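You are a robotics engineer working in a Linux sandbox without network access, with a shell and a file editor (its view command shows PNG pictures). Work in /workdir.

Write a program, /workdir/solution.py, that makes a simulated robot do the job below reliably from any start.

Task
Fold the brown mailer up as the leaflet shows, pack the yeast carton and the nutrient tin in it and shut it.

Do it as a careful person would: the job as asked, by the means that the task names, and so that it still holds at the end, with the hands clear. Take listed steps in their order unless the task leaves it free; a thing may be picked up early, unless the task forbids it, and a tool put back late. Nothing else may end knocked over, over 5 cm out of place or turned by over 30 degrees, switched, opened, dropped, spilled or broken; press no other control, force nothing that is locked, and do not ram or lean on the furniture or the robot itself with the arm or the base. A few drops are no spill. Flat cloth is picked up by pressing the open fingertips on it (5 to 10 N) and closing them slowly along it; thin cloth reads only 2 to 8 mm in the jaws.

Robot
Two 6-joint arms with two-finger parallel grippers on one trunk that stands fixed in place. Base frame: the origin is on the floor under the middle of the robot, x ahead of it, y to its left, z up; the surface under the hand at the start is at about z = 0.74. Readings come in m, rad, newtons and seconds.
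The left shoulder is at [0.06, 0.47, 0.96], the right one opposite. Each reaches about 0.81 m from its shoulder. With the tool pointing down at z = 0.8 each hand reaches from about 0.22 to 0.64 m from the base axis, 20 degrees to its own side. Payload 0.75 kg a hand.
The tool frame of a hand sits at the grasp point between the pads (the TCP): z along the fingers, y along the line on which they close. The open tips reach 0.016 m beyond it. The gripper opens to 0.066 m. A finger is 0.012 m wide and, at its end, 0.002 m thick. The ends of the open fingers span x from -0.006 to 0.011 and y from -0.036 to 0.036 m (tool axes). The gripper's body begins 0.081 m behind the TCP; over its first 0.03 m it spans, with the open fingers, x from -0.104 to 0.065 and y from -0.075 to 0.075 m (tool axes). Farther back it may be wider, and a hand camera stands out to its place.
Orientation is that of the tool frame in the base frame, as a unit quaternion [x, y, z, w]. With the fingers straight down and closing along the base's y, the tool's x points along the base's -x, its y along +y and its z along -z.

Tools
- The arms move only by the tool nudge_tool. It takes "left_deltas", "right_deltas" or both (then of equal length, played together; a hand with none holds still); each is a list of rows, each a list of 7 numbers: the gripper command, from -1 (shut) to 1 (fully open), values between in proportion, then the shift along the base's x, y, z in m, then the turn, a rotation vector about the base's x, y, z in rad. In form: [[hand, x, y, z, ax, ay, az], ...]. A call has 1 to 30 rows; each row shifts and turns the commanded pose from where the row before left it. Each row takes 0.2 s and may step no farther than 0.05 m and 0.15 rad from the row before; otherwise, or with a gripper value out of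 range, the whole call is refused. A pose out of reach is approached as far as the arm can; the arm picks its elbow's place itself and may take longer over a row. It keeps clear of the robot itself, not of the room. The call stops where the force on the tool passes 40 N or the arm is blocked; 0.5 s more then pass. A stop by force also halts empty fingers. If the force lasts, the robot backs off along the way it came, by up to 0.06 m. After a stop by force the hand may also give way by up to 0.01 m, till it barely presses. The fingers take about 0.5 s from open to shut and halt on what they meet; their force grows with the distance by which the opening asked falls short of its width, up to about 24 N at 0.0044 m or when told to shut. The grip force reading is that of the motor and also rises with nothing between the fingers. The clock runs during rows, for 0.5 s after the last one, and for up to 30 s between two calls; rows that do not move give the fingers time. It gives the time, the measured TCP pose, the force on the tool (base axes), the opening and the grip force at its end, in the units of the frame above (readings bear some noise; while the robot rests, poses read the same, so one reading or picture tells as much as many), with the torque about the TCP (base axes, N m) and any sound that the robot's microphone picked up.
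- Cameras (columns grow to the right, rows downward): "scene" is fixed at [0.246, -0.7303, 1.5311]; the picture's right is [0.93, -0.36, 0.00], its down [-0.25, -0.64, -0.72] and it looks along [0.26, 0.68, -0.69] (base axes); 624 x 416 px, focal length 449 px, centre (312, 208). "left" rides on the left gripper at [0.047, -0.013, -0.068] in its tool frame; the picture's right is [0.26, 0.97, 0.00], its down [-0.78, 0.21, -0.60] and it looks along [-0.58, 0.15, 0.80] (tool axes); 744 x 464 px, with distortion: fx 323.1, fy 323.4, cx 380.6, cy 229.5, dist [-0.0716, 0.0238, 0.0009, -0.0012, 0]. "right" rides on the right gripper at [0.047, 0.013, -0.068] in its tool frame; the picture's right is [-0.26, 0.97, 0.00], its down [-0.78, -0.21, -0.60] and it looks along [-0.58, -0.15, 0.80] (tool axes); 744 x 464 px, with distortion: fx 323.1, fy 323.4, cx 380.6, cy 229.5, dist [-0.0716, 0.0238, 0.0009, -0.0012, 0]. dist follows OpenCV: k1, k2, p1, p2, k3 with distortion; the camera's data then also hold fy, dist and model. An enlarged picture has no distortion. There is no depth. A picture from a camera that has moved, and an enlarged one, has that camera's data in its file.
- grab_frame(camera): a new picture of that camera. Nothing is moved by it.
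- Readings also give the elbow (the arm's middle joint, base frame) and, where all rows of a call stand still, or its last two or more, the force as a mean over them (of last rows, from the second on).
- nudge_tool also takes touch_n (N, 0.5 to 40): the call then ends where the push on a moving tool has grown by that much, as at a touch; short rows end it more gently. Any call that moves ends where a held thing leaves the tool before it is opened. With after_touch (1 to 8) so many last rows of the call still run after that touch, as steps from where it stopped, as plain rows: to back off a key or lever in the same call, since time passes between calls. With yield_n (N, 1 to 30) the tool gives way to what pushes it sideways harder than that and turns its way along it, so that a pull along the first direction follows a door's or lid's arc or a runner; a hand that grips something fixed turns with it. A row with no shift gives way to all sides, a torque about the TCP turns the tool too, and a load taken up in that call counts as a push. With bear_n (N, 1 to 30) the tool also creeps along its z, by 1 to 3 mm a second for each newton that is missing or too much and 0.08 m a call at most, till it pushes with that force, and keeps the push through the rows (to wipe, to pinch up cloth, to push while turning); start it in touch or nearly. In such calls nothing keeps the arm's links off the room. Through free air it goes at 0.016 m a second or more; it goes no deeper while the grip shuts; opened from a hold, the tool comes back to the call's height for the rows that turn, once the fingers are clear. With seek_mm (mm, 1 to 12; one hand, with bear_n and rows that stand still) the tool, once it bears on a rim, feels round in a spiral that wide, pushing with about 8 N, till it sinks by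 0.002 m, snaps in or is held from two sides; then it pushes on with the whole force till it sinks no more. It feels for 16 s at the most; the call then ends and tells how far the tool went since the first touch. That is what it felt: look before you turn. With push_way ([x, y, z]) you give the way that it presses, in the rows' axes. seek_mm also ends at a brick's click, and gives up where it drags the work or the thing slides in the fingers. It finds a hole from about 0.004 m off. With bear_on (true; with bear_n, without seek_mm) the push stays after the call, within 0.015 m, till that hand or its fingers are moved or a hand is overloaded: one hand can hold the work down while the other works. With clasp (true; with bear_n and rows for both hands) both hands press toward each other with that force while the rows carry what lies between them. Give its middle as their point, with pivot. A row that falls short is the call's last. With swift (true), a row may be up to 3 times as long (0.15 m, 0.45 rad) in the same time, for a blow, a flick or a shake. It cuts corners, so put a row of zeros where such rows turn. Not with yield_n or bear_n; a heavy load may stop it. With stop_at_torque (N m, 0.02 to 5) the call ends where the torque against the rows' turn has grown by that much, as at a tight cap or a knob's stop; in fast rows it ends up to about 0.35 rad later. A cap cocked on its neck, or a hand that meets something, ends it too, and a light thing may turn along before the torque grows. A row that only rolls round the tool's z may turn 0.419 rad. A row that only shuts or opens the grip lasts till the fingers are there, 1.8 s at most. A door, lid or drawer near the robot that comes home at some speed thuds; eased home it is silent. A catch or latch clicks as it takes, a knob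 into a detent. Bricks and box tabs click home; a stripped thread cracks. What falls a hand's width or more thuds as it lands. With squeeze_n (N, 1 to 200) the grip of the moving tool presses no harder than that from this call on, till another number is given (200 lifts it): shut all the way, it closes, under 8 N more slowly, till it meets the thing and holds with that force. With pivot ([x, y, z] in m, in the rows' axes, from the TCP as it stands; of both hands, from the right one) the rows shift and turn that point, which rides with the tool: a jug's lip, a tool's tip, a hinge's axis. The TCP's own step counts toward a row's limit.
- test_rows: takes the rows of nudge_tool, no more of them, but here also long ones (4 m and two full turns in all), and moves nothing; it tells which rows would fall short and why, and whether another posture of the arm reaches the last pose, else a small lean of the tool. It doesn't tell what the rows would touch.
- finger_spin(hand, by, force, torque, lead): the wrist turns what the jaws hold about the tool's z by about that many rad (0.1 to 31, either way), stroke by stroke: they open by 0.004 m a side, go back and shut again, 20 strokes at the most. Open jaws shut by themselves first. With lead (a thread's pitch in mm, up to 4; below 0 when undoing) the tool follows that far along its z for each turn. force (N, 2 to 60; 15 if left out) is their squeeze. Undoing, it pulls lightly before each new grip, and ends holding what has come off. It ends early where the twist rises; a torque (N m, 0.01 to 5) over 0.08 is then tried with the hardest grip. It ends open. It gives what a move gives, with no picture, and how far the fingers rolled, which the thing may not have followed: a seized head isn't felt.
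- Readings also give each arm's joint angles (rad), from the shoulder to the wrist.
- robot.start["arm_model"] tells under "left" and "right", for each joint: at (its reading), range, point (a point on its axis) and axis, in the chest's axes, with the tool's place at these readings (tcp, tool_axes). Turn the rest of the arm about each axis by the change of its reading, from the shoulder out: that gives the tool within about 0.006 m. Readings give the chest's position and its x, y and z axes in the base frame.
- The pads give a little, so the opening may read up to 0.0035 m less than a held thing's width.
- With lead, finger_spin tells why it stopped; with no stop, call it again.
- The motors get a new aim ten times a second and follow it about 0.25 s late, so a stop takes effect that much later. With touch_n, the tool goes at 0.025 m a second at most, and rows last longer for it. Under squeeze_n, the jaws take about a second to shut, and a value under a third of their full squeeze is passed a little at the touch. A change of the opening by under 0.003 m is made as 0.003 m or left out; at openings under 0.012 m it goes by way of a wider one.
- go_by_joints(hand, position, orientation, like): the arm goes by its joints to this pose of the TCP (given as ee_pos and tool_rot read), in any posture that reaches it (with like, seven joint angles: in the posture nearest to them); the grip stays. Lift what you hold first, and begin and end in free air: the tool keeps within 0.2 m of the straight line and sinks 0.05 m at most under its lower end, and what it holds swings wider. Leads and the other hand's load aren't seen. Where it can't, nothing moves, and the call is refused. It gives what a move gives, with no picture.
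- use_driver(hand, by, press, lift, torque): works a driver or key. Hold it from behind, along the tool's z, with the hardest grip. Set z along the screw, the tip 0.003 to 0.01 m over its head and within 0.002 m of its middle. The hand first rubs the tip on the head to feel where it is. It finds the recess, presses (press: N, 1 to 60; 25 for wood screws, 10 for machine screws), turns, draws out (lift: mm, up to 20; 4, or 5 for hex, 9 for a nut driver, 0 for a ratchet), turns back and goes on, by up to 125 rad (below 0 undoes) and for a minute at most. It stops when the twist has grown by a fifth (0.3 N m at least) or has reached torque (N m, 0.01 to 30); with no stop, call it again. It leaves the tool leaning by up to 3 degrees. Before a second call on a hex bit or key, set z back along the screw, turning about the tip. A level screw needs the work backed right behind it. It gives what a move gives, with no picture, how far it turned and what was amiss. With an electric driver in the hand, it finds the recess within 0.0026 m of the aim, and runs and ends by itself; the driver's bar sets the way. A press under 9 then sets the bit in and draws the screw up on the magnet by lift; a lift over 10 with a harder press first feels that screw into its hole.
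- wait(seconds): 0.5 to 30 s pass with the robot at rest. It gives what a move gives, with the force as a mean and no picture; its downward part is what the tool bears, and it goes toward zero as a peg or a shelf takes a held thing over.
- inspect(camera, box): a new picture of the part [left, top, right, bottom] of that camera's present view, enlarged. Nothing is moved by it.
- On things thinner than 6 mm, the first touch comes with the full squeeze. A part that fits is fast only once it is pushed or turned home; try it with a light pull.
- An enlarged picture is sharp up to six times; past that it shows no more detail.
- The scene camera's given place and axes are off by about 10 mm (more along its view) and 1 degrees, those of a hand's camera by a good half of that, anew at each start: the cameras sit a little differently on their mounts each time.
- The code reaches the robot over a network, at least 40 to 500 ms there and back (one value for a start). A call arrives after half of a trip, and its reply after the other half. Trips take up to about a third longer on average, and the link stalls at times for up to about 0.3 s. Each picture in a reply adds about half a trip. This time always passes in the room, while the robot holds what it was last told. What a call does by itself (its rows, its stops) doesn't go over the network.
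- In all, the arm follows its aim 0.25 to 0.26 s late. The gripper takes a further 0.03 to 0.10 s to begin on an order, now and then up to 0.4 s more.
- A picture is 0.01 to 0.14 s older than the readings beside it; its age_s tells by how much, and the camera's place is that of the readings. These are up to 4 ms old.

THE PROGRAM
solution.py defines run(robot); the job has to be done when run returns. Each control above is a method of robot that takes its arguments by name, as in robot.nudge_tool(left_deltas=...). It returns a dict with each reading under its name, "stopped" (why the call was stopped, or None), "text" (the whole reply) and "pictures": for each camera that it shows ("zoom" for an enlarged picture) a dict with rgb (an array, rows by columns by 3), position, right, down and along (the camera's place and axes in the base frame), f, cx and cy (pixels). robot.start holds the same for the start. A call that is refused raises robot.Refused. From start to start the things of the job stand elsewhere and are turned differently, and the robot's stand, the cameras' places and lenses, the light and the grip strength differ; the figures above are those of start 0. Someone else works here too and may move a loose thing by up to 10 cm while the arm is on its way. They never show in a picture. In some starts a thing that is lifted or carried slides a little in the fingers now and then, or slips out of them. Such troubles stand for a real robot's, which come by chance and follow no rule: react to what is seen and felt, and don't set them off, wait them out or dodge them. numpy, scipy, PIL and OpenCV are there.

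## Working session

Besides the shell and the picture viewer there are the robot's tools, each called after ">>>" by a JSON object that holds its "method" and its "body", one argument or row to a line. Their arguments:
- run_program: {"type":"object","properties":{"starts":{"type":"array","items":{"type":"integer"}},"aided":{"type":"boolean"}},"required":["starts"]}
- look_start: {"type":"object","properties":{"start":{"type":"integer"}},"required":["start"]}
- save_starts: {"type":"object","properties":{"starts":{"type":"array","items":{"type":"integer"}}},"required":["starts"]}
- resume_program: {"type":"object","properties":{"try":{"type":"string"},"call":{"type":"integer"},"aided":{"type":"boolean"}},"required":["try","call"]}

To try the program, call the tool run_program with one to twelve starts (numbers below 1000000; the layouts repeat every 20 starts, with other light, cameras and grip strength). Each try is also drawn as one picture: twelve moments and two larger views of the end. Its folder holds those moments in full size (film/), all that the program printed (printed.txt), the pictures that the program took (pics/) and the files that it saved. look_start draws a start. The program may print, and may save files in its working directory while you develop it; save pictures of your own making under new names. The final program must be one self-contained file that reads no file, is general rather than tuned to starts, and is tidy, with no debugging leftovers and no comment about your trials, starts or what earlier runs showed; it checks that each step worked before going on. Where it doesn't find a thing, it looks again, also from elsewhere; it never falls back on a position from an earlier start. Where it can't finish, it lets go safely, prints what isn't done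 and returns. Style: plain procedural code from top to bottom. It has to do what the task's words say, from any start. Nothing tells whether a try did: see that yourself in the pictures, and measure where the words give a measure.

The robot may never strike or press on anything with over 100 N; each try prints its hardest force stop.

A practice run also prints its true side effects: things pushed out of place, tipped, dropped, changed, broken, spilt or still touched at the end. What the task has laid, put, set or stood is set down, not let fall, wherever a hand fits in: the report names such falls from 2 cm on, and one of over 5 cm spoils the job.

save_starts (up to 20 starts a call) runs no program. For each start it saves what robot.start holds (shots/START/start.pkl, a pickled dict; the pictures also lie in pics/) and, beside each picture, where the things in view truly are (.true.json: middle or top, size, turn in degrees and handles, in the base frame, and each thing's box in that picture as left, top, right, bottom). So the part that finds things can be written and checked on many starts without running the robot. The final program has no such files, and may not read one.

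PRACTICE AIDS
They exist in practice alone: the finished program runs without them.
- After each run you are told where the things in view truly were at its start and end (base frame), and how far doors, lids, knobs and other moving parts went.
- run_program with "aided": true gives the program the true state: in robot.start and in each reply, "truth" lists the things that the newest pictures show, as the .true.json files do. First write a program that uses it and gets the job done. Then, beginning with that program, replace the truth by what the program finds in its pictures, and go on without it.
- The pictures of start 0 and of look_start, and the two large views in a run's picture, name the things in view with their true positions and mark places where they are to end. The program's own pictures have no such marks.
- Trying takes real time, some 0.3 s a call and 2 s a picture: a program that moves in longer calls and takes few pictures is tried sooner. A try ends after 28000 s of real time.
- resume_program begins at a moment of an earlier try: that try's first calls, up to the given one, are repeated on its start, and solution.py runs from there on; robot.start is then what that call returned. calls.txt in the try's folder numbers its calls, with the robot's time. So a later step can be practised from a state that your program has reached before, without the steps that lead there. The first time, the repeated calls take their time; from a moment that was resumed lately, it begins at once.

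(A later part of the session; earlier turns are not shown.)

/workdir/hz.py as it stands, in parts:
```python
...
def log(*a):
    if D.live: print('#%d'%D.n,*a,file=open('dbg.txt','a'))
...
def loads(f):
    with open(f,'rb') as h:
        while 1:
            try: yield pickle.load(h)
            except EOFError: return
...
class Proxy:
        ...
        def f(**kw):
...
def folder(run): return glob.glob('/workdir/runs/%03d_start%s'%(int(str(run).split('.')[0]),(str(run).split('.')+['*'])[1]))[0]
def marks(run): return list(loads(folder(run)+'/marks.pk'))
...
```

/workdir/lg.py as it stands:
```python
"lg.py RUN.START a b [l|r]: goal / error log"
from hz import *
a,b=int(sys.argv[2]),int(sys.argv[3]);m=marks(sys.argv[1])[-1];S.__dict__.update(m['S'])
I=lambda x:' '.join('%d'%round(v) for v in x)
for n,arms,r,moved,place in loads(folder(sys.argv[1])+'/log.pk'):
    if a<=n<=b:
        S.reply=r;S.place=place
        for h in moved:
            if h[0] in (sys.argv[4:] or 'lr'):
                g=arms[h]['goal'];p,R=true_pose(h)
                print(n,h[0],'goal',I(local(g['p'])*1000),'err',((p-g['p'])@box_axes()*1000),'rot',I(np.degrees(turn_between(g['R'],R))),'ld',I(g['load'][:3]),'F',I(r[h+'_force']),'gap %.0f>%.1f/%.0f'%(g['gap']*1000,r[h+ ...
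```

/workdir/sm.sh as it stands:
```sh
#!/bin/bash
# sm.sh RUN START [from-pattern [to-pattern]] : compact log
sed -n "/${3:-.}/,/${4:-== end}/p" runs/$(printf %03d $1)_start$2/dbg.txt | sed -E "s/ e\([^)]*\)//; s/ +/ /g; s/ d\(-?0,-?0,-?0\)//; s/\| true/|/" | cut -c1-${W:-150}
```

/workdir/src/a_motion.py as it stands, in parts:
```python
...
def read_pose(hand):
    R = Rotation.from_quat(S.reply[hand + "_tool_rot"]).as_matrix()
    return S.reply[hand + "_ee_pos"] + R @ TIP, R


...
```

View /workdir/v/s1.png

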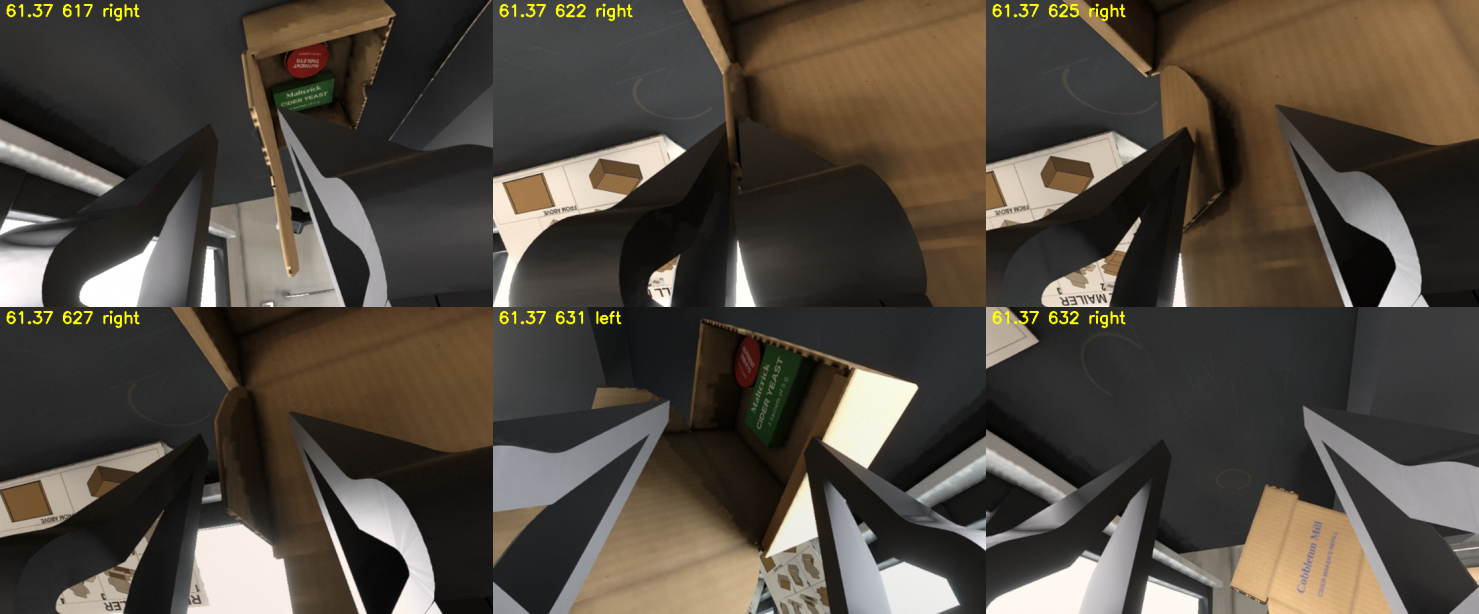

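```bash
cd /workdir && ls runs/061_start37/film | tail -4; ls runs/061_start40/im | sort -n | tail -8 | tr '\n' ' '; python3 lg.py 61.37 606 630 l; python3 - <<'E'
import cv2,numpy as np
a=cv2.imread('runs/061_start37/im/631.jpg')[120:320,380:640]
import glob
n=sorted(int(f.split('/')[-1][:-4]) for f in glob.glob('runs/061_start40/im/*'))
b=cv2.imread('runs/061_start40/im/%d.jpg'%n[-1])
cv2.imwrite('v/s1.png',np.hstack([cv2.resize(a,(603,464),interpolation=cv2.INTER_CUBIC),b]))
E
```

```text
08_868s.png
09_1022s.png
10_1123s.png
11_1320s.png
822.jpg 824.jpg 841.jpg 842.jpg 844.jpg 845.jpg 847.jpg 848.jpg 607 l goal -25 151 114 err [ 3.4 -2.   8.3] rot -1 1 0 ld 0 0 0 F 2 -1 5 gap 11>11.1/0
609 l goal -25 102 64 err [ 5.5 -1.5  7. ] rot 0 1 0 ld 0 0 0 F -6 4 6 gap 11>11.1/0
610 l goal -25 102 64 err [ 4.2 -1.9  4.2] rot 0 1 0 ld 0 0 0 F 2 0 5 gap 11>11.1/0
611 l goal -25 102 64 err [ 3.6 -3.3  4.8] rot -1 1 0 ld 0 0 0 F 8 -4 -7 gap 11>11.1/0
612 l goal -25 102 64 err [ 3.3 -3.3  4.8] rot -1 1 0 ld 0 0 0 F 9 -4 -8 gap 11>11.1/0
613 l goal -25 102 64 err [ 3.1 -3.   5. ] rot 0 1 0 ld 0 0 0 F 6 -4 -9 gap 11>11.1/0
614 l goal -25 90 60 err [ 3.7 -4.1  6.3] rot -1 1 0 ld 0 0 -16 F -7 4 28 gap 11>7.8/0
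624 l goal -26 88 60 err [ 4.3 -5.2  5.9] rot -1 1 0 ld 0 0 -16 F -3 1 30 gap 11>7.8/0
626 l goal -26 88 60 err [ 4.4 -5.2  6. ] rot -1 1 0 ld 0 0 -16 F -3 1 20 gap 11>7.8/0
629 l goal -26 137 110 err [ 2.3 -5.5  4.9] rot -1 1 -1 ld 0 0 0 F 9 -6 -9 gap 11>11.1/0
630 l goal -19 208 234 err [ 2.4 -4.4  4. ] rot 1 2 0 ld 0 0 0 F 2 0 -9 gap 66>65.9/0
```

View /workdir/v/s1.png

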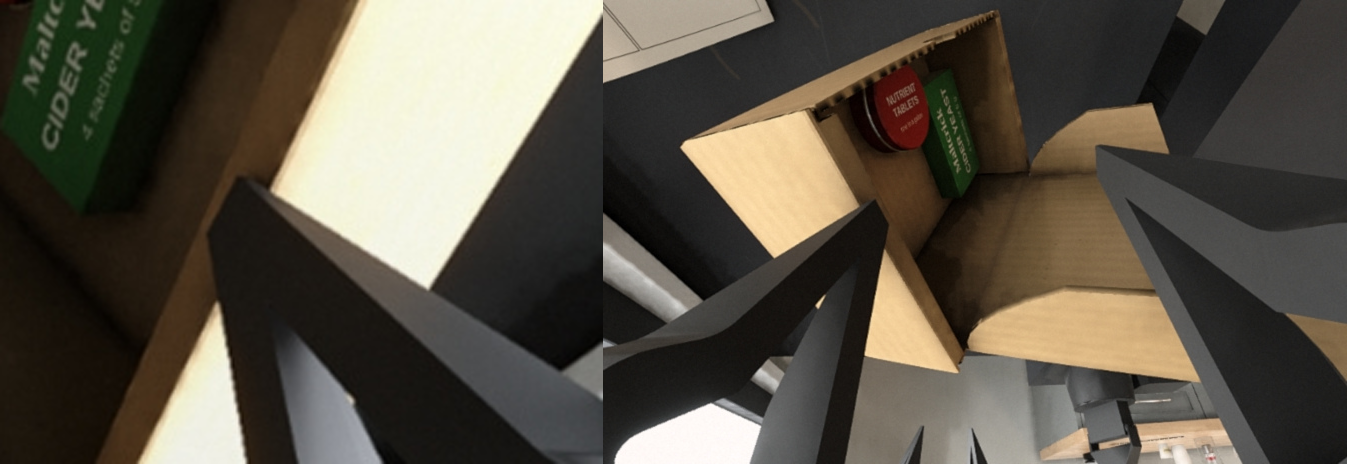

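```bash
cd /workdir && W=230 ./sm.sh 61 37 "== seat right" "== square_wing" | grep -v "^#[0-9]* *[a-z_]*:[0-9]* [lr]" | head -40; python3 lg.py 61.37 505 606 l | cut -c1-110
```

```text
#502 == seat right t=1050
#503 STOP stopped in row 9 (right hand): the held thing left the tool; the commanded pose is now the measured one
#506 spy r[-19 -87 17]g10/4 rt=69 ri=109 @(358,92,1)
#509 spy r[-18 -87 16]g10/3 @(358,92,1)
#511 TXT heard: click, click
#514 spy r[-19 -88 10]g8/14 @(357,91,0)
#519 STOP stopped in row 11 (right hand): the force on the tool passed its limit at 40 N (the readings are from after the stop); the commanded pose is now the m
#519 UNFINISHED a hand was stopped on its way move:206 follow:201 l[-62 41 37]g2/30 r[-17 -84 64]g0/0
#523 posts
#528 EXAM ro=90 rt=90 F=89 B=88 Lid=1 n543/0.70 | @(357,90,0)
#528 == pack yeast carton t=1095
#530 good carton left (335,440,56) ('true', '(343,436,56)', 0.74, 0)
#536 good carton left (335,440,57) ('true', '(343,436,56)', 0.74, 0)
#547 took 19 l[ -8 344 9]g49/6
#568 EXAM F=89 B=88 Lid=1 n537/0.70 | @(357,90,0)
#571 good carton left (359,126,2) ('true', '(363,124,-179)', 0.743, 0)
#571 == pack nutrient tin t=1178
#573 good nt tin right (318,-329,51) ('true', '(313,-334,-110)', 0.74, 0)
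#576 good nt tin right (317,-330,75) ('true', '(313,-334,-110)', 0.74, 0)
#583 took 19 r[ -49 -423 6]g51/5
#603 EXAM F=89 B=88 Lid=1 n607/0.75 | @(355,86,2)
#606 good nt tin right (354,57,7) ('true', '(357,53,-17)', 0.743, 0)
#606 == square_wing right t=1243
522 l goal -62 40 37 err [ 1.  -1.6  4.7] rot -1 -1 0 ld 0 0 0 F 0 -1 -7 gap 24>24.1/0
523 l goal -62 52 119 err [ 6.7 -5.   5.5] rot -1 -1 1 ld 0 0 0 F -1 -1 -8 gap 24>24.1/0
526 l goal -24 208 234 err [ 4.2 -4.9  9.1] rot 1 1 -1 ld 0 0 0 F 1 -2 -8 gap 66>64.0/0
529 l goal -30 483 202 err [ 3.3 -7.2  8.8] rot 1 1 0 ld 0 0 0 F -7 -5 -3 gap 66>64.0/0
531 l goal 8 372 91 err [ 5.1 -6.6 10.2] rot -2 0 0 ld 0 0 0 F 1 0 5 gap 66>64.0/0
532 l goal 8 372 91 err [ 1.  -5.1  4.7] rot -2 0 0 ld 0 0 0 F 2 0 6 gap 66>64.0/0
533 l goal 8 372 91 err [ 0.3 -4.8  3.9] rot -1 1 0 ld 0 0 0 F -2 0 4 gap 66>64.0/0
534 l goal 8 372 91 err [ 0.6 -3.5  3.6] rot -1 1 0 ld 0 0 0 F 0 0 4 gap 66>64.0/0
535 l goal 8 372 91 err [ 0.3 -4.   3.2] rot -1 0 0 ld 0 0 0 F 0 1 6 gap 66>64.0/0
537 l goal -5 355 30 err [ 0.9 -3.8  4.3] rot -1 0 0 ld 0 0 0 F 1 2 6 gap 66>64.0/0
538 l goal -5 355 30 err [-0.5 -4.   3.2] rot -1 0 0 ld 0 0 0 F 3 1 6 gap 66>64.0/0
539 l goal -5 355 30 err [-2.2 -4.6  2.3] rot -1 1 0 ld 0 0 0 F 3 2 5 gap 66>64.0/0
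540 l goal -5 355 30 err [-2.4 -5.1  2. ] rot -1 1 0 ld 0 0 0 F -6 0 3 gap 66>64.0/0
541 l goal -5 355 30 err [ 0.3 -4.4  1.9] rot -1 0 0 ld 0 0 0 F -9 0 3 gap 66>64.0/0
542 l goal -9 348 6 err [-0.6 -4.5  3.6] rot -1 0 0 ld 0 0 0 F 2 1 7 gap 66>64.0/0
543 l goal -9 348 6 err [-2.8 -4.5  3.1] rot -1 1 0 ld 0 0 0 F 4 0 5 gap 66>64.0/0
544 l goal -9 348 6 err [-0.4 -4.6  2.9] rot -1 0 0 ld 0 0 0 F -7 0 4 gap 66>64.0/0
545 l goal -9 348 6 err [-4.1 -5.1  2.2] rot -1 1 0 ld 0 0 0 F 3 2 2 gap 66>64.0/0
546 l goal -9 348 6 err [ 0.8 -4.3  3.3] rot -1 0 1 ld 0 0 0 F -8 -1 5 gap 66>64.0/0
547 l goal -9 348 6 err [ 1.2 -4.2  3.4] rot -1 1 1 ld 0 0 0 F -5 -1 4 gap 0>48.8/6
548 l goal -9 348 21 err [ 0.6 -4.4  1.1] rot -1 1 0 ld 0 0 0 F 0 -1 -10 gap 0>48.8/6
549 l goal 4 220 21 err [-0.8  5.4  4.2] rot -4 2 15 ld 0 0 0 F -5 5 4 gap 0>48.8/6
550 l goal 4 220 21 err [-0.2 -1.6  2.5] rot 2 0 0 ld 0 0 0 F -6 6 3 gap 0>48.8/6
551 l goal 4 220 88 err [ 4.  -4.5  3. ] rot 2 0 0 ld 0 0 0 F 0 0 -10 gap 0>48.8/7
552 l goal -8 32 88 err [ 2.4 -1.  -0.1] rot 2 -1 0 ld 0 0 0 F -5 11 2 gap 0>48.8/6
553 l goal -8 32 88 err [ 2.  -0.1  2.2] rot 2 0 1 ld 0 0 0 F 4 -9 -6 gap 0>48.8/6
554 l goal -8 32 88 err [ 2.6 -1.3  5.3] rot 1 0 0 ld 0 0 0 F 6 -12 -4 gap 0>48.8/7
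555 l goal -8 32 88 err [ 2.5 -1.6  6.1] rot 1 0 0 ld 0 0 0 F 5 -8 -6 gap 0>48.8/7
556 l goal -8 32 88 err [ 2.2 -1.1  6.2] rot 1 0 0 ld 0 0 0 F 1 -2 -8 gap 0>48.8/6
557 l goal 4 32 21 err [ 5.4 -2.7 13.9] rot 0 -1 1 ld 0 0 0 F -6 9 4 gap 0>48.8/8
558 l goal 4 32 21 err [4.1 0.1 7. ] rot 1 -1 1 ld 0 0 0 F -1 4 3 gap 0>48.8/7
559 l goal 4 32 21 err [3.1 2.1 4.2] rot 1 0 1 ld 0 0 0 F -2 6 4 gap 0>48.8/7
560 l goal 4 32 21 err [3.1 2.1 4.2] rot 1 0 1 ld 0 0 0 F -2 1 5 gap 0>48.8/6
561 l goal 4 32 21 err [3.  2.2 3.8] rot 1 0 1 ld 0 0 0 F -2 3 5 gap 0>48.8/6
562 l goal 4 32 9 err [3.4 1.7 5.3] rot 1 0 1 ld 0 0 0 F 0 4 6 gap 0>48.8/7
563 l goal 4 32 9 err [3.6 1.6 4.3] rot 1 -1 1 ld 0 0 -2 F 0 2 6 gap 0>48.8/7
564 l goal 4 32 9 err [3.4 2.  3.8] rot 2 -1 1 ld 0 0 0 F 0 2 3 gap 56>55.9/0
565 l goal -38 32 132 err [ 2.5 -0.6  1. ] rot 2 0 1 ld 0 0 0 F 1 1 -7 gap 56>55.9/0
566 l goal -23 208 234 err [ 2.1 -0.9  7.1] rot 1 1 0 ld 0 0 0 F 1 0 -5 gap 66>65.1/0
569 l goal -42 32 129 err [5.  0.7 6.7] rot 1 -1 1 ld 0 0 0 F -4 10 2 gap 66>65.1/0
571 l goal -23 208 234 err [ 1.5 -3.7  5.5] rot 1 2 0 ld 0 0 0 F -10 4 -4 gap 66>65.1/0
601 l goal -23 208 234 err [ 1.6 -3.7  5.8] rot 1 2 0 ld 0 0 0 F -9 4 -5 gap 66>65.1/0
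```

```bash
cd /workdir && cat > t15.py <<'E'
"mean joint lag (told - measured) of each hand at each examine, with stops in between"
from hz import *
import re
for run in sys.argv[1:]:
    m=marks(run)[-1];S.__dict__.update(m['S']);ev={}
    for l in open(folder(run)+'/dbg.txt'):
        w=l.split()
        if len(w)>1 and w[1]=='STOP': ev[int(w[0][1:])]='STOP'+('L' if '(left' in l else 'R')+('f' if 'force' in l else 's')
    o=[]
    for n,arms,r,moved,place in loads(folder(run)+'/log.pk'):
        S.reply=r
        if n in ev: o.append('#%d%s%s'%(n,ev[n],len(moved)))
        if len(moved)==2 and all(arms[h]['goal']['p'][2]>0.96 for h in HANDS) and n>330:
            o.append('/'.join('%.0f'%(1000*(read_pose(h)[0]-arms[h]['told'][0])[2]) for h in HANDS))
    print(run,*o)
E
python3 t15.py 61.30 61.32 61.33 61.34 61.37 61.38 61.39 61.40; grep -h "STOP" runs/061_start37/dbg.txt | cut -c1-200; grep -n "^ *519\|^ *503" runs/061_start37/calls.txt | cut -c1-600
```

```text
61.30 -12/-23 #384STOPLs1 -13/-8 -13/8 -14/9 -15/8 -16/8 -14/9 -15/10 -16/10 -16/9
61.32 -15/-18 -15/-22 -13/-21 #421STOPLs1 -8/-8 -13/-10 #521STOPRs1 -6/-17 -6/-6 3/-17 -5/-17 3/-21 -6/-6 -8/-21 #737STOPRs1 -25/-18
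61.33 -11/-19 -10/-21 #388STOPLs1 0/-6 -11/9 -12/7 -12/-4 -13/8 -12/-9 #627STOPRs1 -7/-17 -7/-16 #695STOPLs1 -8/-8 -12/-9 -8/-25 #819STOPLs1 -2/-35 -4/-24 -5/-24 -5/-24 -1/-22 -1/-21 1/-22 -0/-21 0/-20 1/-19 -0/-23
61.34 -5/-21 -15/-21 #410STOPLs1 -10/-9 -13/-13 #504STOPRs1 -5/-17 -4/-6 -7/-6 3/-16 -7/-17 3/-22 -7/-6 #708STOPRs1 -23/-16 -27/-19
61.37 -13/-18 -13/-19 #404STOPLs1 -11/-3 -13/-8 #503STOPRs1 #519STOPRf1 -5/-16 -4/-16 4/-16 -7/-18 1/-15 3/-6
61.38 #130STOPLs2 -15/-21 -16/-21 #399STOPLs1 -10/-23 -13/-27 #483STOPRf2 -10/-19 #507STOPRf2 -10/-18 -15/-16 #547STOPRf2 -10/-16 -13/-17 -14/-16 -14/-16 -14/-18 -15/-17
61.39 -15/-22 -11/-20 -12/-17 -5/-16 -14/-22 #493STOPRs1 -7/-18 -6/-16 #571STOPLs1 -8/-9
61.40 #40STOPLs1 #152STOPRf2 -9/-22 -11/-18 -12/-16 -13/-22 -11/-19 -13/-16 -12/-17 -12/-1 #564STOPRs1 -5/-17 -4/-17 3/-18 -5/-16 3/-7 -9/-4 -84/-5 -13/-13 -65/-6 -133/-7 -10/-8 -7/-17 -5/-6
#404 STOP stopped in row 9 (left hand): the held thing left the tool; the commanded pose is now the measured one
#503 STOP stopped in row 9 (right hand): the held thing left the tool; the commanded pose is now the measured one
#519 STOP stopped in row 11 (right hand): the force on the tool passed its limit at 40 N (the readings are from after the stop); the commanded pose is now the m
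503:503 1053.5 s nudge_tool
519:519 1076.4 s nudge_tool
```

```bash
cd /workdir && for a in "32 538 546" "34 520 529" "39 510 518" "40 580 590"; do set -- $a; echo "-- $1"; python3 lg.py 61.$1 $2 $3 l | cut -c1-100; done; python3 - <<'E'
from hz import *
for run,a,b in(('61.37',500,521),('61.32',518,524)):
  m=marks(run)[-1];S.__dict__.update(m['S'])
  for n,arms,r,moved,place in loads(folder(run)+'/log.pk'):
    if a<=n<=b: print(n,moved,np.array(r['left_ee_pos'])*1000,r['left_force'])
E
```

```text
-- 32
540 l goal -62 40 37 err [ 2.9 -1.5  2.8] rot 0 0 0 ld 0 0 0 F -1 2 -8 gap 24>23.9/0
541 l goal -62 52 119 err [ 6.3 -4.4  5.5] rot -1 -1 0 ld 0 0 0 F -2 1 -8 gap 24>23.9/0
544 l goal -26 208 234 err [ 3.8 -4.5  7.6] rot 1 1 0 ld 0 0 0 F -1 -1 -9 gap 66>63.9/0
-- 34
524 l goal -61 40 37 err [ 1.2 -3.   3.5] rot 0 0 0 ld 0 0 0 F -3 0 -8 gap 24>23.8/0
525 l goal -62 52 119 err [ 4.7 -4.5  5.7] rot -1 0 1 ld 0 0 0 F -3 0 -8 gap 24>23.8/0
528 l goal -21 208 234 err [ 3.3 -5.3  8.3] rot 1 1 0 ld 0 0 0 F 1 -1 -8 gap 66>64.0/0
-- 39
514 l goal -62 40 37 err [-1.1 -2.   1.3] rot 0 -1 0 ld 0 0 0 F 0 0 -7 gap 24>23.9/0
515 l goal -62 52 119 err [ 2.7 -2.6  2.7] rot -1 0 0 ld 0 0 0 F -1 -1 -8 gap 24>23.9/0
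518 l goal -31 207 234 err [ 1.7 -5.9  5.8] rot 1 1 -1 ld 0 0 0 F 1 -1 -8 gap 66>63.8/0
-- 40
583 l goal -61 40 37 err [ 1.9 -1.5  5.5] rot -1 0 0 ld 0 0 0 F 0 -1 -6 gap 24>23.9/0
584 l goal -61 52 119 err [ 5.4 -2.8  8.5] rot -1 -1 1 ld 0 0 0 F -2 0 -8 gap 24>23.9/0
587 l goal -31 207 234 err [ 5.7 -2.4 10.5] rot 1 0 0 ld 0 0 0 F 0 -1 -8 gap 66>63.9/0
590 l goal -36 492 202 err [ 3.4  0.7 10.7] rot 1 1 0 ld 0 0 0 F -9 -6 -5 gap 66>63.9/0
500 ['right'] [293.8 135.5 791. ] [3.0, -2.3, 6.7]
501 ['right'] [293.8 135.5 791. ] [2.5, -3.6, 6.6]
502 ['right'] [293.8 135.5 791. ] [2.3, -2.5, 6.1]
503 ['right'] [294.3 136.6 791.1] [-1.3, -0.4, 1.3]
504 ['right'] [294.4 136.7 791.1] [-1.0, -0.3, 0.2]
507 ['right'] [294.5 136.9 791.1] [1.1, -0.1, 1.5]
510 ['right'] [294.7 137.  791.1] [-0.7, 0.6, 1.4]
511 ['right'] [294.3 136.6 791.4] [-1.3, -0.3, 1.2]
515 ['right'] [294.3 136.6 791.3] [0.4, 0.4, 0.2]
516 ['right'] [294.3 136.7 791.3] [0.0, -0.2, -0.1]
517 ['right'] [294.3 136.7 791.3] [-0.1, 0.2, 0.2]
518 ['right'] [294.3 136.7 791.3] [-1.0, 0.2, -0.6]
519 ['right'] [294.4 136.7 791.3] [0.4, -0.6, 0.8]
520 ['right'] [294.4 136.7 791.3] [0.2, 0.1, -0.3]
518 ['right'] [287.7 142.9 788.9] [5.1, -6.9, 6.8]
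519 ['right'] [287.7 142.9 788.9] [6.7, -6.6, 6.1]
520 ['right'] [287.7 142.9 788.9] [5.8, -7.2, 6.7]
521 ['right'] [288.7 143.8 789.2] [0.6, -1.3, 0.8]
522 ['right'] [289.  143.8 789.3] [0.5, 0.2, 1.1]
```

```bash
cd /workdir; W=200 ./sm.sh 61 39 "== pack yeast" | head -24; python3 lg.py 61.39 563 580 l | cut -c1-100; W=200 ./sm.sh 61 33 "== pack yeast" "== square" | head -24;python3 lg.py 61.33 690 696 l | cut -c1-100; W=200 ./sm.sh 61 40 "== clear_away" "== calib" | head -24
```

```text
#542 == pack yeast carton t=1024
#544 good carton left (368,456,89) ('true', '(371,455,90)', 0.74, 0)
#550 good carton left (369,456,90) ('true', '(371,455,90)', 0.74, 0)
#561 took 19 l[ -2 363 7]g49/6
#571 STOP stopped in row 5 (left hand): the held thing left the tool; the commanded pose is now the measured one
#571 UNFINISHED a hand was stopped on its way move:206 follow:201 l[10 25 33]g44/4 r[ -25 -212 224]g66/0
#571 WITHDRAW
#579 posts
#584 EXAM F=89 B=88 Lid=5 n521/0.72 | lw=96 @(377,30,-13)
#584 MISS lw=0(96)
#587 good carton left None ('true', '(369,115,179)', 0.802, 2)
#589 good carton left None ('true', '(369,115,179)', 0.802, 2)
#591 good carton left None ('true', '(369,115,179)', 0.802, 2)
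#594 good carton left None ('true', '(369,115,179)', 0.802, 2)
#597 good carton left None ('true', '(369,115,179)', 0.802, 2)
#599 good carton left None ('true', '(369,115,179)', 0.802, 2)
#601 good carton left None ('true', '(369,115,179)', 0.802, 2)
#604 good carton left None ('true', '(369,115,179)', 0.802, 2)
#606 good carton left None ('true', '(369,115,179)', 0.802, 2)
#609 good carton left None ('true', '(369,115,179)', 0.802, 2)
#611 good carton left None ('true', '(369,115,179)', 0.802, 2)
#614 good carton left None ('true', '(369,115,179)', 0.802, 2)
#614 UNFINISHED the yeast carton was not found pack:121 find_good:89 l[-82 194 237]g64/0 r[ -3 -157 216]g66/0
#614 WITHDRAW
563 l goal 4 220 21 err [ 2.  22.8  2.7] rot -17 5 49 ld 0 0 0 F -7 4 3 gap 0>49.0/6
564 l goal 4 220 21 err [ 0.7 -3.2  1.7] rot 2 0 0 ld 0 0 0 F -8 6 5 gap 0>49.0/6
565 l goal 4 220 88 err [ 2.9 -4.7  1.5] rot 2 0 0 ld 0 0 0 F -1 0 -10 gap 0>49.0/6
566 l goal -8 32 88 err [ 5.  -2.5 -1.8] rot 2 -1 0 ld 0 0 0 F -8 13 1 gap 0>49.0/6
567 l goal -8 32 88 err [ 3.  -4.3  1.7] rot 1 0 0 ld 0 0 0 F 7 -12 -6 gap 0>49.0/6
568 l goal -8 32 88 err [ 3.3 -4.9  5.4] rot 0 0 0 ld 0 0 0 F 6 -8 -8 gap 0>49.0/6
569 l goal -8 32 88 err [ 3.8 -4.7  5.5] rot 1 -1 0 ld 0 0 0 F 5 -9 -5 gap 0>49.0/6
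570 l goal -8 32 88 err [ 3.9 -4.7  6.4] rot 1 -1 0 ld 0 0 0 F 8 -11 -6 gap 0>49.0/6
571 l goal 4 32 21 err [ 5.9 -7.3 12.1] rot 0 -1 0 ld 0 0 0 F -1 0 0 gap 0>43.9/4
572 l goal 10 25 33 err [-0.2  0.1 -0.1] rot 0 0 0 ld 0 0 0 F 5 -8 -4 gap 64>63.8/0
573 l goal -14 25 99 err [-0.4  1.   0.6] rot 0 0 0 ld 0 0 0 F 6 -9 -6 gap 64>63.8/0
574 l goal -14 25 149 err [-1.6  1.3  0.3] rot 0 0 0 ld 0 0 0 F 0 0 -8 gap 64>63.8/0
575 l goal -34 206 234 err [-1.7  1.1  3.9] rot 0 -1 0 ld 0 0 0 F 3 -3 -5 gap 66>63.8/0
580 l goal -34 206 234 err [-2.   1.8  4.3] rot -1 -1 0 ld 0 0 0 F 5 -2 -7 gap 66>63.8/0
#674 == pack yeast carton t=1406
#676 good carton left (370,458,89) ('true', '(361,463,90)', 0.74, 0)
#682 good carton left (370,460,90) ('true', '(361,463,90)', 0.74, 0)
#693 took 19 l[ 14 363 7]g50/4
#695 STOP stopped in row 1 (left hand): the held thing left the tool; the commanded pose is now the measured one
#695 UNFINISHED a hand was stopped on its way move:206 follow:201 l[ 12 362 22]g23/0 r[ -39 -211 224]g66/0
#695 WITHDRAW
#703 posts
#708 EXAM F=89 B=88 Lid=4 n552/0.79 | @(360,98,1)
#710 good carton left (368,457,90) ('true', '(360,462,92)', 0.74, 0)
#714 good carton left (369,459,91) ('true', '(360,462,92)', 0.74, 0)
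#719 took 19 l[ 11 365 5]g49/5
#734 EXAM F=89 B=88 Lid=4 n545/0.78 | @(360,100,1)
#737 good carton left None ('true', '(366,131,-178)', 0.743, 0)
#740 good carton left None ('true', '(366,131,-178)', 0.743, 0)
#742 good carton left None ('true', '(366,131,-178)', 0.743, 0)
#745 good carton left None ('true', '(366,131,-178)', 0.743, 0)
#748 good carton left None ('true', '(366,131,-178)', 0.743, 0)
#751 good carton left None ('true', '(366,131,-178)', 0.743, 0)
#753 good carton left None ('true', '(366,131,-178)', 0.743, 0)
#755 good carton left (373,120,-1) ('true', '(366,131,-178)', 0.743, 0)
#755 == pack nutrient tin t=1584
#757 good nt tin right (371,-421,106) ('true', '(371,-415,-22)', 0.74, 0)
#761 good nt tin right (371,-419,76) ('true', '(371,-415,-22)', 0.74, 0)
690 l goal 13 366 6 err [ 2.1 -2.7  1.6] rot 0 0 0 ld 0 0 0 F 3 1 4 gap 66>66.0/0
691 l goal 13 366 6 err [ 2.  -2.6  1.5] rot 0 0 0 ld 0 0 0 F 2 0 6 gap 66>66.0/0
692 l goal 13 366 6 err [ 2.  -2.6  1.5] rot 0 0 0 ld 0 0 0 F 2 0 5 gap 66>66.0/0
693 l goal 13 366 6 err [ 1.3 -2.6  1.1] rot 0 0 0 ld 0 0 0 F 2 -1 4 gap 0>49.5/4
694 l goal 13 366 21 err [-1.3 -3.5  0.6] rot -1 1 0 ld 0 0 0 F 3 1 -8 gap 0>48.1/0
695 l goal 4 220 21 err [  8.2 141.6   1.1] rot 0 -1 -93 ld 0 0 0 F 5 1 1 gap 0>23.2/0
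696 l goal 12 362 22 err [-0.5 -0.9 -0.1] rot 0 0 0 ld 0 0 0 F 8 3 -6 gap 43>43.0/0
#24 == clear_away yeast carton t=27
#27 good carton left (540,362,2) ('true', '(536,360,-179)', 0.74, 0)
#30 good carton left (538,363,1) ('true', '(536,360,-179)', 0.74, 0)
#38 took 19 l[145 333 6]g49/6
#40 STOP stopped in row 8 (left hand): the held thing left the tool; the commanded pose is now the measured one
#40 UNFINISHED a hand was stopped on its way move:206 follow:201 l[ 45 368 21]g20/0 r[ 37 -186 74]g66/0
#40 WITHDRAW
#48 posts
#52 good carton left (497,389,20) ('true', '(494,387,-160)', 0.74, 0)
#56 good carton left (497,389,20) ('true', '(494,387,-160)', 0.74, 0)
#64 took 19 l[ 96 353 6]g49/5
#73 good carton left (370,451,90) ('true', '(368,450,90)', 0.74, 0)
#73 == clear_away nutrient tin t=105
#76 good nt tin right (473,-256,110) ('true', '(466,-263,156)', 0.74, 0)
#88 EXAM F=0 B=0 Lid=-0 n1022/1.00 | @(329,66,-1)
#88 == calibrate_arms t=129
```

```bash
cd /workdir && grep EXAM runs/061_start39/dbg.txt | tail -5 | cut -c1-150; for s in 32 33 34 37 40; do grep -B1 "== pack yeast" runs/061_start$s/dbg.txt | head -1| cut -c1-150; done; cat chk.py; cat flt.sh
```

```text
#434 EXAM lo=90 lt=84 F=89 B=88 Lid=0 n621/0.78 e(-2,0,-1) | true  @(357,99,1)
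#473 EXAM ro=38 rt=14 F=89 B=88 Lid=-0 n503/0.71 e(-2,-1,0) | true ro=37 @(356,98,-1)
#520 EXAM ro=91 rt=93 F=89 B=88 Lid=1 n534/0.67 e(-2,-0,-0) | true  @(357,99,-4)
#542 EXAM F=89 B=88 Lid=4 n488/0.71 e(-2,0,-0) | true lw=88 @(364,90,-1)
#584 EXAM F=89 B=88 Lid=5 n521/0.72 e(-2,1,-1) | true lw=96 @(377,30,-13)
#546 EXAM ro=90 rt=93 F=89 B=88 Lid=1 n595/0.75 e(0,-9,0) | true  @(357,101,2)
#674 EXAM F=89 B=88 Lid=4 n559/0.74 e(5,-5,0) | true  @(360,98,1)
#542 MISS lt=73(90)
#528 EXAM ro=90 rt=90 F=89 B=88 Lid=1 n543/0.70 e(-4,2,2) | true  @(357,90,0)
#589 EXAM ro=92 rt=93 F=89 B=88 Lid=1 n479/0.68 e(3,2,-0) | true  @(357,87,-1)
"""offline clearance checker: run steps against a kinematic fake robot"""
from hz import *
from scipy.spatial import cKDTree
def boxpts(x,y,z,d=0.008):
    g=np.stack(np.meshgrid(*[np.linspace(a,b,int(abs(b-a)/d)+2) for a,b in (x,y,z)],indexing='ij'),-1)
    m=np.ones(g.shape[:3],bool);m[1:-1,1:-1,1:-1]=0;return g[m]
def fingers(gap):
    o=[]
    for s in (1,-1):
        o.append(np.array([(a*(0.006+0.33*min(b,.07)),s*(gap/2+c*(0.0025+0.31*min(b,.07))),-b) for b in np.arange(0,0.097,0.003) for a in np.linspace(-1,1,5) for c in (0,1)]))
    return o
BODY=np.vstack([boxpts((-.018,.018),(-.075,.075),(-.097,-.125)),boxpts((-.04,.04),(-.04,.04),(-.1,-.25)),boxpts((0,.065),(-.03,.03),(-.085,-.135)),boxpts((-.104,0),(-.025,.025),(-.11,-.16))])
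GRID=np.stack(np.meshgrid(np.arange(-.125,.3,.003),np.arange(-.225,.225,.003),0,indexing='ij'),-1).reshape(-1,3);GP=panel_at(GRID);GRID,GP=GRID[GP>=0],GP[GP>=0]
W={}
def plane(a,b,t):
    a,b,t=(np.array(x) for x in (a,b,t));g=np.linspace(0,1,60);return cKDTree((a+g[:,None,None]*(b-a)+g[None,:,None]*(t-a)).reshape(-1,3))
LEAF={'leaf7':plane((.404,-.205,.74),(.542,-.6,.74),(.542,-.157,.996)),'leaf3':plane((.477,-.11,.74),(.553,-.51,.74),(.617,-.083,1.007))}
def note(k,v,info):
    if k not in W or v<W[k][0]: W[k]=(v,info)
def check(hand,pt):
    a=S.arm[hand];p,R=pt['p'],pt['R'];h=hand[0]
    if pt.get('fold'): S.fold.update(pt['fold']);shown=pt['fold'];pt['fold']=None
    else: shown=None
    if pt.get('place') is not None: S.place=pt['place'];pt['place']=None
    info=' '.join('%.0f'%v for v in (shown or {}).values()) or str((local(p)*1000).round().astype(int))
    body=BODY@R.T+p;fs=[f@R.T+p for f in fingers(pt['gap'])];allp=np.vstack([body]+fs)
    note(h+' body/table',body[:,2].min()-TABLE,info)
    note(h+' keepout',np.maximum(allp[:,0]-.172,allp[:,2]-.85).min(),info)
    for k,t in LEAF.items():
        d=t.query(allp[::3],distance_upper_bound=.05)[0];note(h+' '+k,d.min(),info+str((((allp[::3][d.argmin()]-p)@R)*1000).round().astype(int))+str((local(p)*1000).round().astype(int)))
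    lim=np.minimum(a.q-a.limits[:,0],a.limits[:,1]-a.q);lim[2]=a.q[2]-0.35;lim[4]=min(lim[4],abs(a.q[4])-0.1);j=lim.argmin();note(h+' joint',lim[j],'j%d '%j+info)
    Rs,ts=panel_poses(S.place,S.fold);card=np.einsum('nij,nj->ni',Rs[GP],GRID)+ts[GP];T=cKDTree(card)
    far=np.vstack([body]+[f[len(f)//6:] for f in fs])
    d,i=T.query(far,distance_upper_bound=0.03)
    for n in set(GP[i[np.isfinite(d)]]):
        m=np.isfinite(d);dd=d[m][GP[i[m]]==n].min()
        if dd<0.012 and (card[GP==n][:,2].max()>TABLE+0.01): note(h+' '+NAMES[n],dd,info)
    o=S.arm[OTHER[hand]].goal;ob=np.vstack([BODY]+fingers(o['gap']))@o['R'].T+o['p']
    note('hands',cKDTree(ob[::2]).query(allp[::3])[0].min(),h+' '+info)
def fake_follow(routes,rest=0,**k):
    for i in range(max(map(len,routes.values()))):
        for hand,pts in routes.items():
            if i<len(pts):
                S.arm[hand].turned=np.zeros(6,bool)
                old=copy.copy(S.arm[hand])
                try:
                    C.rows_for(hand,[pts[i]])
                    if S.arm[hand].q[2]<0.05 or np.abs(S.arm[hand].q-old.q).max()>1.2: raise Unfinished()
                except Unfinished: note(hand[0]+' REACH',-1,str(local(pts[i]['p'])*1000)+str(pts[i].get('fold')));S.arm[hand]=old;old.goal=pts[i];continue
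                check(hand,pts[i])
    S.heard+='click'
def fake_post(hand,pose):
    a=S.arm[hand];a.q=a.stuck=posture(a,pose['p'],pose['R']);a.told=(pose['p'],pose['R']);a.goal=dict(a.goal,p=pose['p'],R=pose['R'])
def fake_arrive(hand,*stops,within=0):
    for pt in route(hand,*stops,step=0.004):
        if pt.get('fold'): S.fold.update(pt['fold'])
        Rs,ts=panel_poses(S.place,S.fold);card=np.einsum('nij,nj->ni',Rs[GP],GRID)+ts[GP]
        d,i=cKDTree(card).query(np.vstack(fingers(pt['gap']))@pt['R'].T+pt['p']);k=d.argmin()
        if d[k]<0.006: note(hand[0]+' AIR '+NAMES[GP[i[k]]],d[k]-BOARD/2,str((local(pt['p'])*1000).round().astype(int)))
    C.move(hand,*stops)
def report(tag):
    LIM={'body/table':.025,'keepout':.025,'joint':.25,'hands':.03,'leaf7':.03,'leaf3':.03}
    t='; '.join('%s %d @%s'%(k,v*1000,i) for k,(v,i) in W.items() if v<LIM.get(k[2:],LIM.get(k,.012)));W.clear()
    if t: print(tag,'|',t)
def fake(layout=0,place=None,fold={}):
    import json
    st=pickle.load(open('/workdir/shots/%d/start.pkl'%layout,'rb'));S.reply=st;S.fold=dict.fromkeys(NAMES[1:],0.0);S.fold.update(fold)
    T={t['name']:t for f in glob.glob('/workdir/shots/%d/pics/*.true.json'%layout) for d in [json.load(open(f))] for t in (d if isinstance(d,list) else d['things'])}
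    S.place=tplace(T) if place is None else np.array(place,float);S.goods={n:np.array([*T[n]['centre'][:2],np.radians(T[n]['yaw'])]) for n in GOODS}
    C.true_pose=true_pose
    for h in HANDS: set_up_arm(h);fake_post(h,overlooking(h,60))
    C.follow=fake_follow;C.arrive=fake_arrive;C.take_post=fake_post
    S.reply=dict(S.reply,left_finger_gap=.05,right_finger_gap=.05);C.true_pose=lambda h:(S.arm[h].goal["p"],S.arm[h].goal["R"])
    for f in ('settle','look','glance','check_unmoved','man_posts','toe_past','locate_blank'): setattr(C,f,lambda *a,**k:0)
    C.fit_arms=lambda v:1;C.examine=lambda *a:C.look_from_both({h:overlooking(h) for h in HANDS})
    C.patches_in=lambda v,n:[];C.good_in=lambda v,n:S.goods[n].copy();W.clear()
def put(r,name,pose): S.goods[name][2]=np.radians(heading_and_lean(GOODS[name].hand,pose['R'])[0])
wrap('put_down',None,put)
for k in STEPS+['slide_blank','drag_tray']: wrap(k,None,lambda r,*a,k=k:(C.examine(),report(' '.join([k]+[x for x in a if isinstance(x,str)]))))
if __name__=='__main__':
    if 'prep' in sys.argv:
        for s in range(20):
            fake(s);print(s,[choose_grasp(n) for n in GOODS]);LEAF_=dict(LEAF)
            for k in list(LEAF):
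                if k!='leaf%d'%s: del LEAF[k]
            for n in GOODS: C.clear_away(n)
            C.bring(NEAR_PLACE);LEAF.update(LEAF_)
    else:
        fake(7,NEAR_PLACE);C.calibrate_arms()
        for n in GOODS: C.clear_away(n)
        C.fold_tray()
        for n in GOODS: C.pack(n)
        C.close_mailer()
#!/bin/bash
sed -E 's/[lr] (left|right) (outer|inner|top|front ear|back ear) [0-9]+ @[^;]*;? ?//g' | grep -v '| *$'
```

View /workdir/runs/061_start39/film.png

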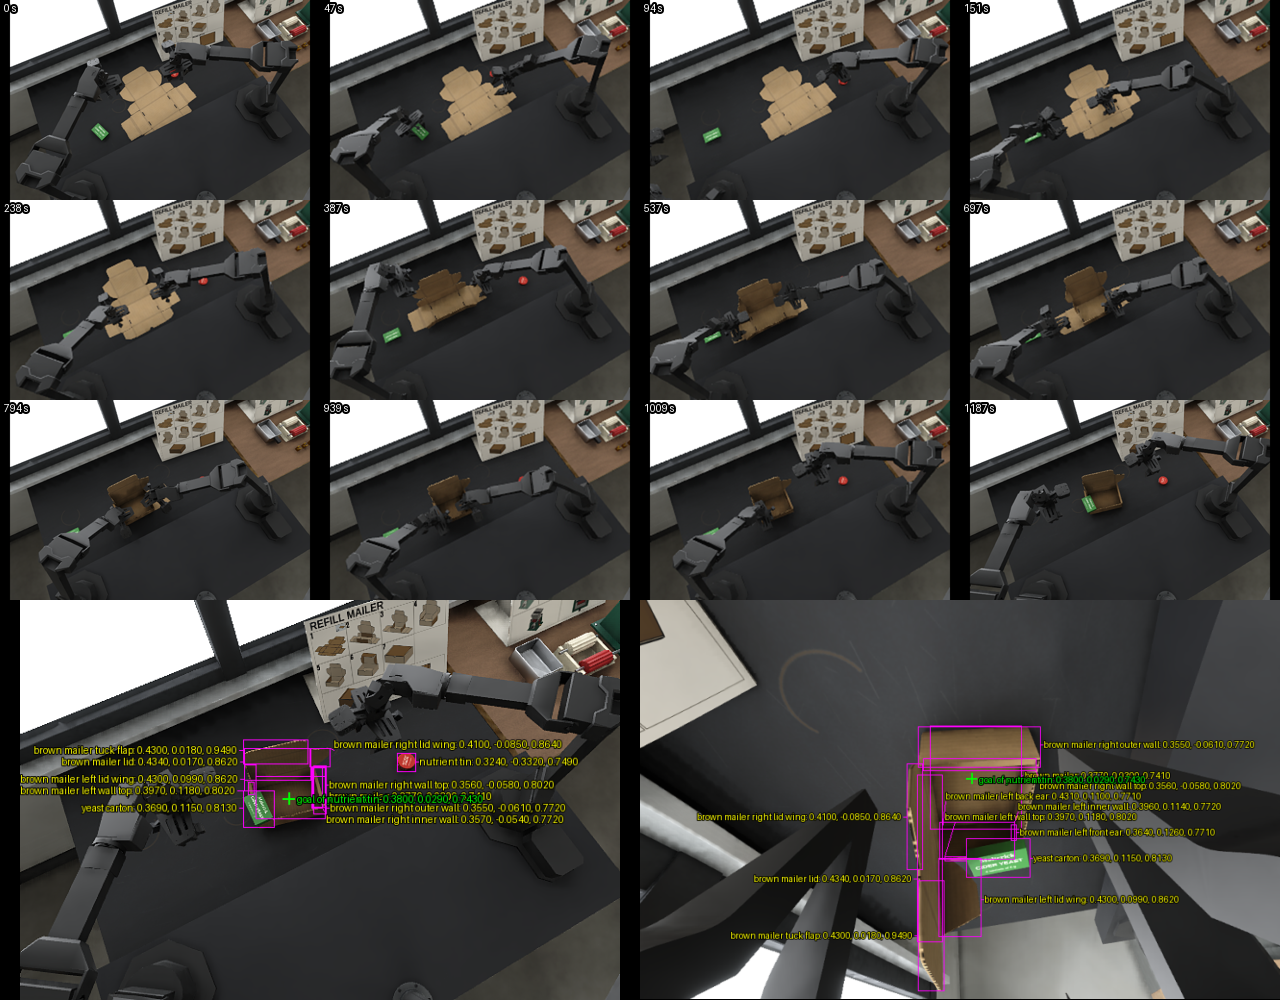

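```bash
cd /workdir && sed -n '/^#520/,/^#542/p' runs/061_start39/dbg.txt | cut -c1-150; python3 lg.py 61.39 521 541 l | cut -c1-100; grep -h CAL runs/061_start{32,33,37,39}/dbg.txt | cut -c1-120
```

```text
#520 EXAM ro=91 rt=93 F=89 B=88 Lid=1 n534/0.67 e(-2,-0,-0) | true  @(357,99,-4)
#520 MISS lw=0(96)
#526  glance F=89 n48/0.81 e(-2,0,0) d(0,0,0) |  @(357,99,-4)
#542 EXAM F=89 B=88 Lid=4 n488/0.71 e(-2,0,-0) | true lw=88 @(364,90,-1)
521 l goal -62 42 83 err [ 3.1 -7.1  8.9] rot -1 -1 0 ld 0 0 0 F 2 -1 6 gap 30>29.8/0
522 l goal -62 42 83 err [ 2.6 -3.8  4.8] rot -1 -1 -1 ld 0 0 0 F 2 -1 6 gap 30>29.8/0
523 l goal -62 42 83 err [ 3.1 -3.7  2.3] rot -1 0 0 ld 0 0 0 F 2 -2 6 gap 30>29.8/0
524 l goal -62 42 83 err [ 1.5 -2.8  2.1] rot 0 0 0 ld 0 0 0 F 4 -4 -5 gap 30>29.8/0
525 l goal -62 42 83 err [ 1.4 -3.3  2.3] rot 0 0 0 ld 0 0 0 F 3 -5 -3 gap 30>29.8/0
527 l goal -62 30 40 err [ 1.7 -3.9  2. ] rot -1 0 0 ld 0 0 0 F -7 9 5 gap 30>29.8/0
528 l goal -62 30 40 err [ 0.3 -2.2  0.8] rot 0 0 0 ld 0 0 0 F -1 1 4 gap 30>29.8/0
529 l goal -62 30 40 err [ 0.3 -2.2  0.8] rot 0 0 0 ld 0 0 0 F -2 0 4 gap 30>29.8/0
530 l goal -62 30 40 err [ 0.4 -2.   0.7] rot 0 0 0 ld 0 0 0 F 2 -3 4 gap 30>29.8/0
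531 l goal -62 30 40 err [ 3.2 -2.2  1.3] rot -1 0 0 ld 0 0 0 F 7 -9 -5 gap 30>29.8/0
532 l goal -62 30 40 err [ 2.6 -1.5  1.1] rot 0 0 0 ld 0 0 0 F 0 -2 -1 gap 0>2.3/29
533 l goal -62 30 40 err [ 1.9 -0.2  1.1] rot 0 -1 0 ld 0 0 0 F -7 10 4 gap 0>2.3/29
534 l goal -62 30 40 err [ 1.1 -1.5  1.4] rot 0 0 0 ld 0 0 0 F -6 10 4 gap 0>2.3/29
535 l goal -62 30 40 err [ 1.5 -2.   1. ] rot 0 0 0 ld 0 0 0 F 3 -2 6 gap 0>2.3/29
536 l goal -62 30 40 err [ 1.6 -2.   0.9] rot 0 0 0 ld 0 0 0 F 0 -1 6 gap 0>2.3/28
537 l goal -62 30 40 err [ 1.5 -2.3  1.4] rot 0 0 0 ld 0 0 0 F 0 -1 -1 gap 0>2.3/29
538 l goal -62 30 40 err [ 2.3 -2.6  1.4] rot -1 0 0 ld 0 0 0 F 2 -4 -4 gap 24>24.1/0
539 l goal -62 36 124 err [-0.2 -0.8 -2.5] rot 0 0 0 ld 0 0 0 F -1 0 -8 gap 24>24.1/0
540 l goal -29 207 234 err [-0.5 -4.4  1.2] rot 2 2 -1 ld 0 0 0 F 0 -3 -8 gap 66>64.2/0
#24 CAL True [  6  -1  -1  42 -36  -6] [  20    5   -3 -101   30  -35] (1,-8,-1)
#89 CAL True [  5  -2   0  43 -36  -4] [ 20   8  -8 -99  32 -40] (0,-7,-0)
#24 CAL True [  8   2  -2  14 -46  46] [ 10   2   2 -64   0   5] (4,-4,-0)
#85 CAL True [  9  -1   1  12 -47  47] [ 12   3   0 -64   0   7] (4,-5,-1)
#24 CAL True [-16  -1   5   3  40   2] [ 39   1  -1 -58 -35  25] (-2,3,1)
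#80 CAL True [-16  -2   6   3  40   2] [ 39   0   0 -58 -36  26] (-3,3,1)
#24 CAL True [  3  -1   3  -9   8 -45] [-4  3  2  2  8 13] (-2,2,0)
#94 CAL True [  4  -2   4 -10   8 -43] [-3  3  3  2  8 12] (-3,1,0)
```

```bash
cd /workdir && python3 - <<'E'
from hz import *
last=None
for n,camera,picture,reply,st,T,stack in loads(folder('61.39')+'/views.pk'):
    t=T.get('left lid wing')
    if t and n>330 and n<530 and t['n']==n: print(n,camera[0],round(t['now']),end=' | ')
E
echo; ./sm.sh 61 39 "== lock_side left" "== lift_side"; ./sm.sh 61 39 "== lock_side right" "#520"
```

```text
331 r 57 | 343 l 57 | 348 l 57 | 349 r 57 | 351 r 57 | 364 l 57 | 366 l 57 | 376 l 57 | 379 l 60 | 381 l 57 | 387 l 57 | 388 r 57 | 393 r 57 | 398 r 57 | 402 l 163 | 404 r 172 | 411 s 96 | 413 l 96 | 414 s 96 | 417 l 96 | 418 l 96 | 419 s 96 | 426 l 96 | 430 l 96 | 431 r 96 | 433 l 96 | 434 r 96 | 436 l 96 | 444 r 96 | 450 r 96 | 452 r 96 | 457 r 96 | 461 r 96 | 464 r 96 | 466 r 96 | 472 l 96 | 473 r 96 | 476 l 96 | 486 r 96 | 488 r 96 | 495 r 96 | 496 s 96 | 498 r 96 | 499 s 96 | 502 r 96 | 503 r 96 | 504 s 96 | 513 r 96 | 519 l 96 | 520 r 96 | 526 l 96 | 
#388 == lock_side left t=750
#393 glance B=68 n136/0.65 d(-1,2,0) | @(355,95,1)
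#398 set_back:233 r[ 26 -99 38]g2/30 B=85 rbe=77 @(355,96,2)
#402 lead_through:342 l[-17 87 80]g66/0 lbe=88 lw=163 lo=79 lt=54 li=17 rbe=81 @(357,87,4)
#404 set_back:233 r[ 28 -103 34]g2/29 lw=172 @(357,88,5)
#406 lead_through:342 l[-18 82 15]g33/1 F=86 lfe=90 lo=89 lt=98 li=62 rbe=77 @(353,95,3)
#408 set_back:233 r[ 24 -98 37]g2/29 @(352,96,3)
#408 == seat left t=788
#411 spy l[-17 89 16]g10/5 Lid=2 lw=96 lt=69 li=109 @(354,97,2)
#414 spy l[-17 89 16]g10/5 @(354,97,2)
#416 TXT heard: click, click
#417 seat_side:382 l[-17 90 13]g9/13 lt=81 li=100 @(354,97,2)
#419 spy l[-17 90 13]g9/13 @(354,97,2)
#426 seat_side:395 l[-41 171 151]g0/23 lt=92 li=87 rbe=74 @(357,99,1)
#434 EXAM lo=90 lt=84 F=89 B=88 Lid=0 n621/0.78 | @(357,99,1)
#434 MISS lw=0(96)
#434 == lift_side right t=827
#473 == lock_side right t=904
#476 glance F=91 n34/0.74 | @(356,98,-1)
#486 lead_through:342 r[-19 -87 77]g66/0 rfe=90 ro=90 rt=44 ri=19 @(356,99,-2)
#488 lead_through:342 r[-20 -80 17]g33/1 rt=99 ri=59 @(356,99,-2)
#492 == seat right t=943
#493 STOP stopped in row 9 (right hand): the held thing left the tool; the commanded pose is now the measured one
#493 TXT heard: click, click
#496 spy r[-21 -89 16]g10/1 rt=81 ri=100 @(353,97,-2)
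#499 spy r[-18 -88 17]g10/2 @(355,98,-2)
#502 seat_side:382 r[-19 -88 14]g9/9 @(354,97,-2)
#504 spy r[-19 -88 14]g9/9 @(354,97,-2)
#513 seat_side:395 r[ -38 -170 152]g0/22 rt=95 ri=85 @(354,97,-2)
#515 posts
#520 EXAM ro=91 rt=93 F=89 B=88 Lid=1 n534/0.67 | @(357,99,-4)
```

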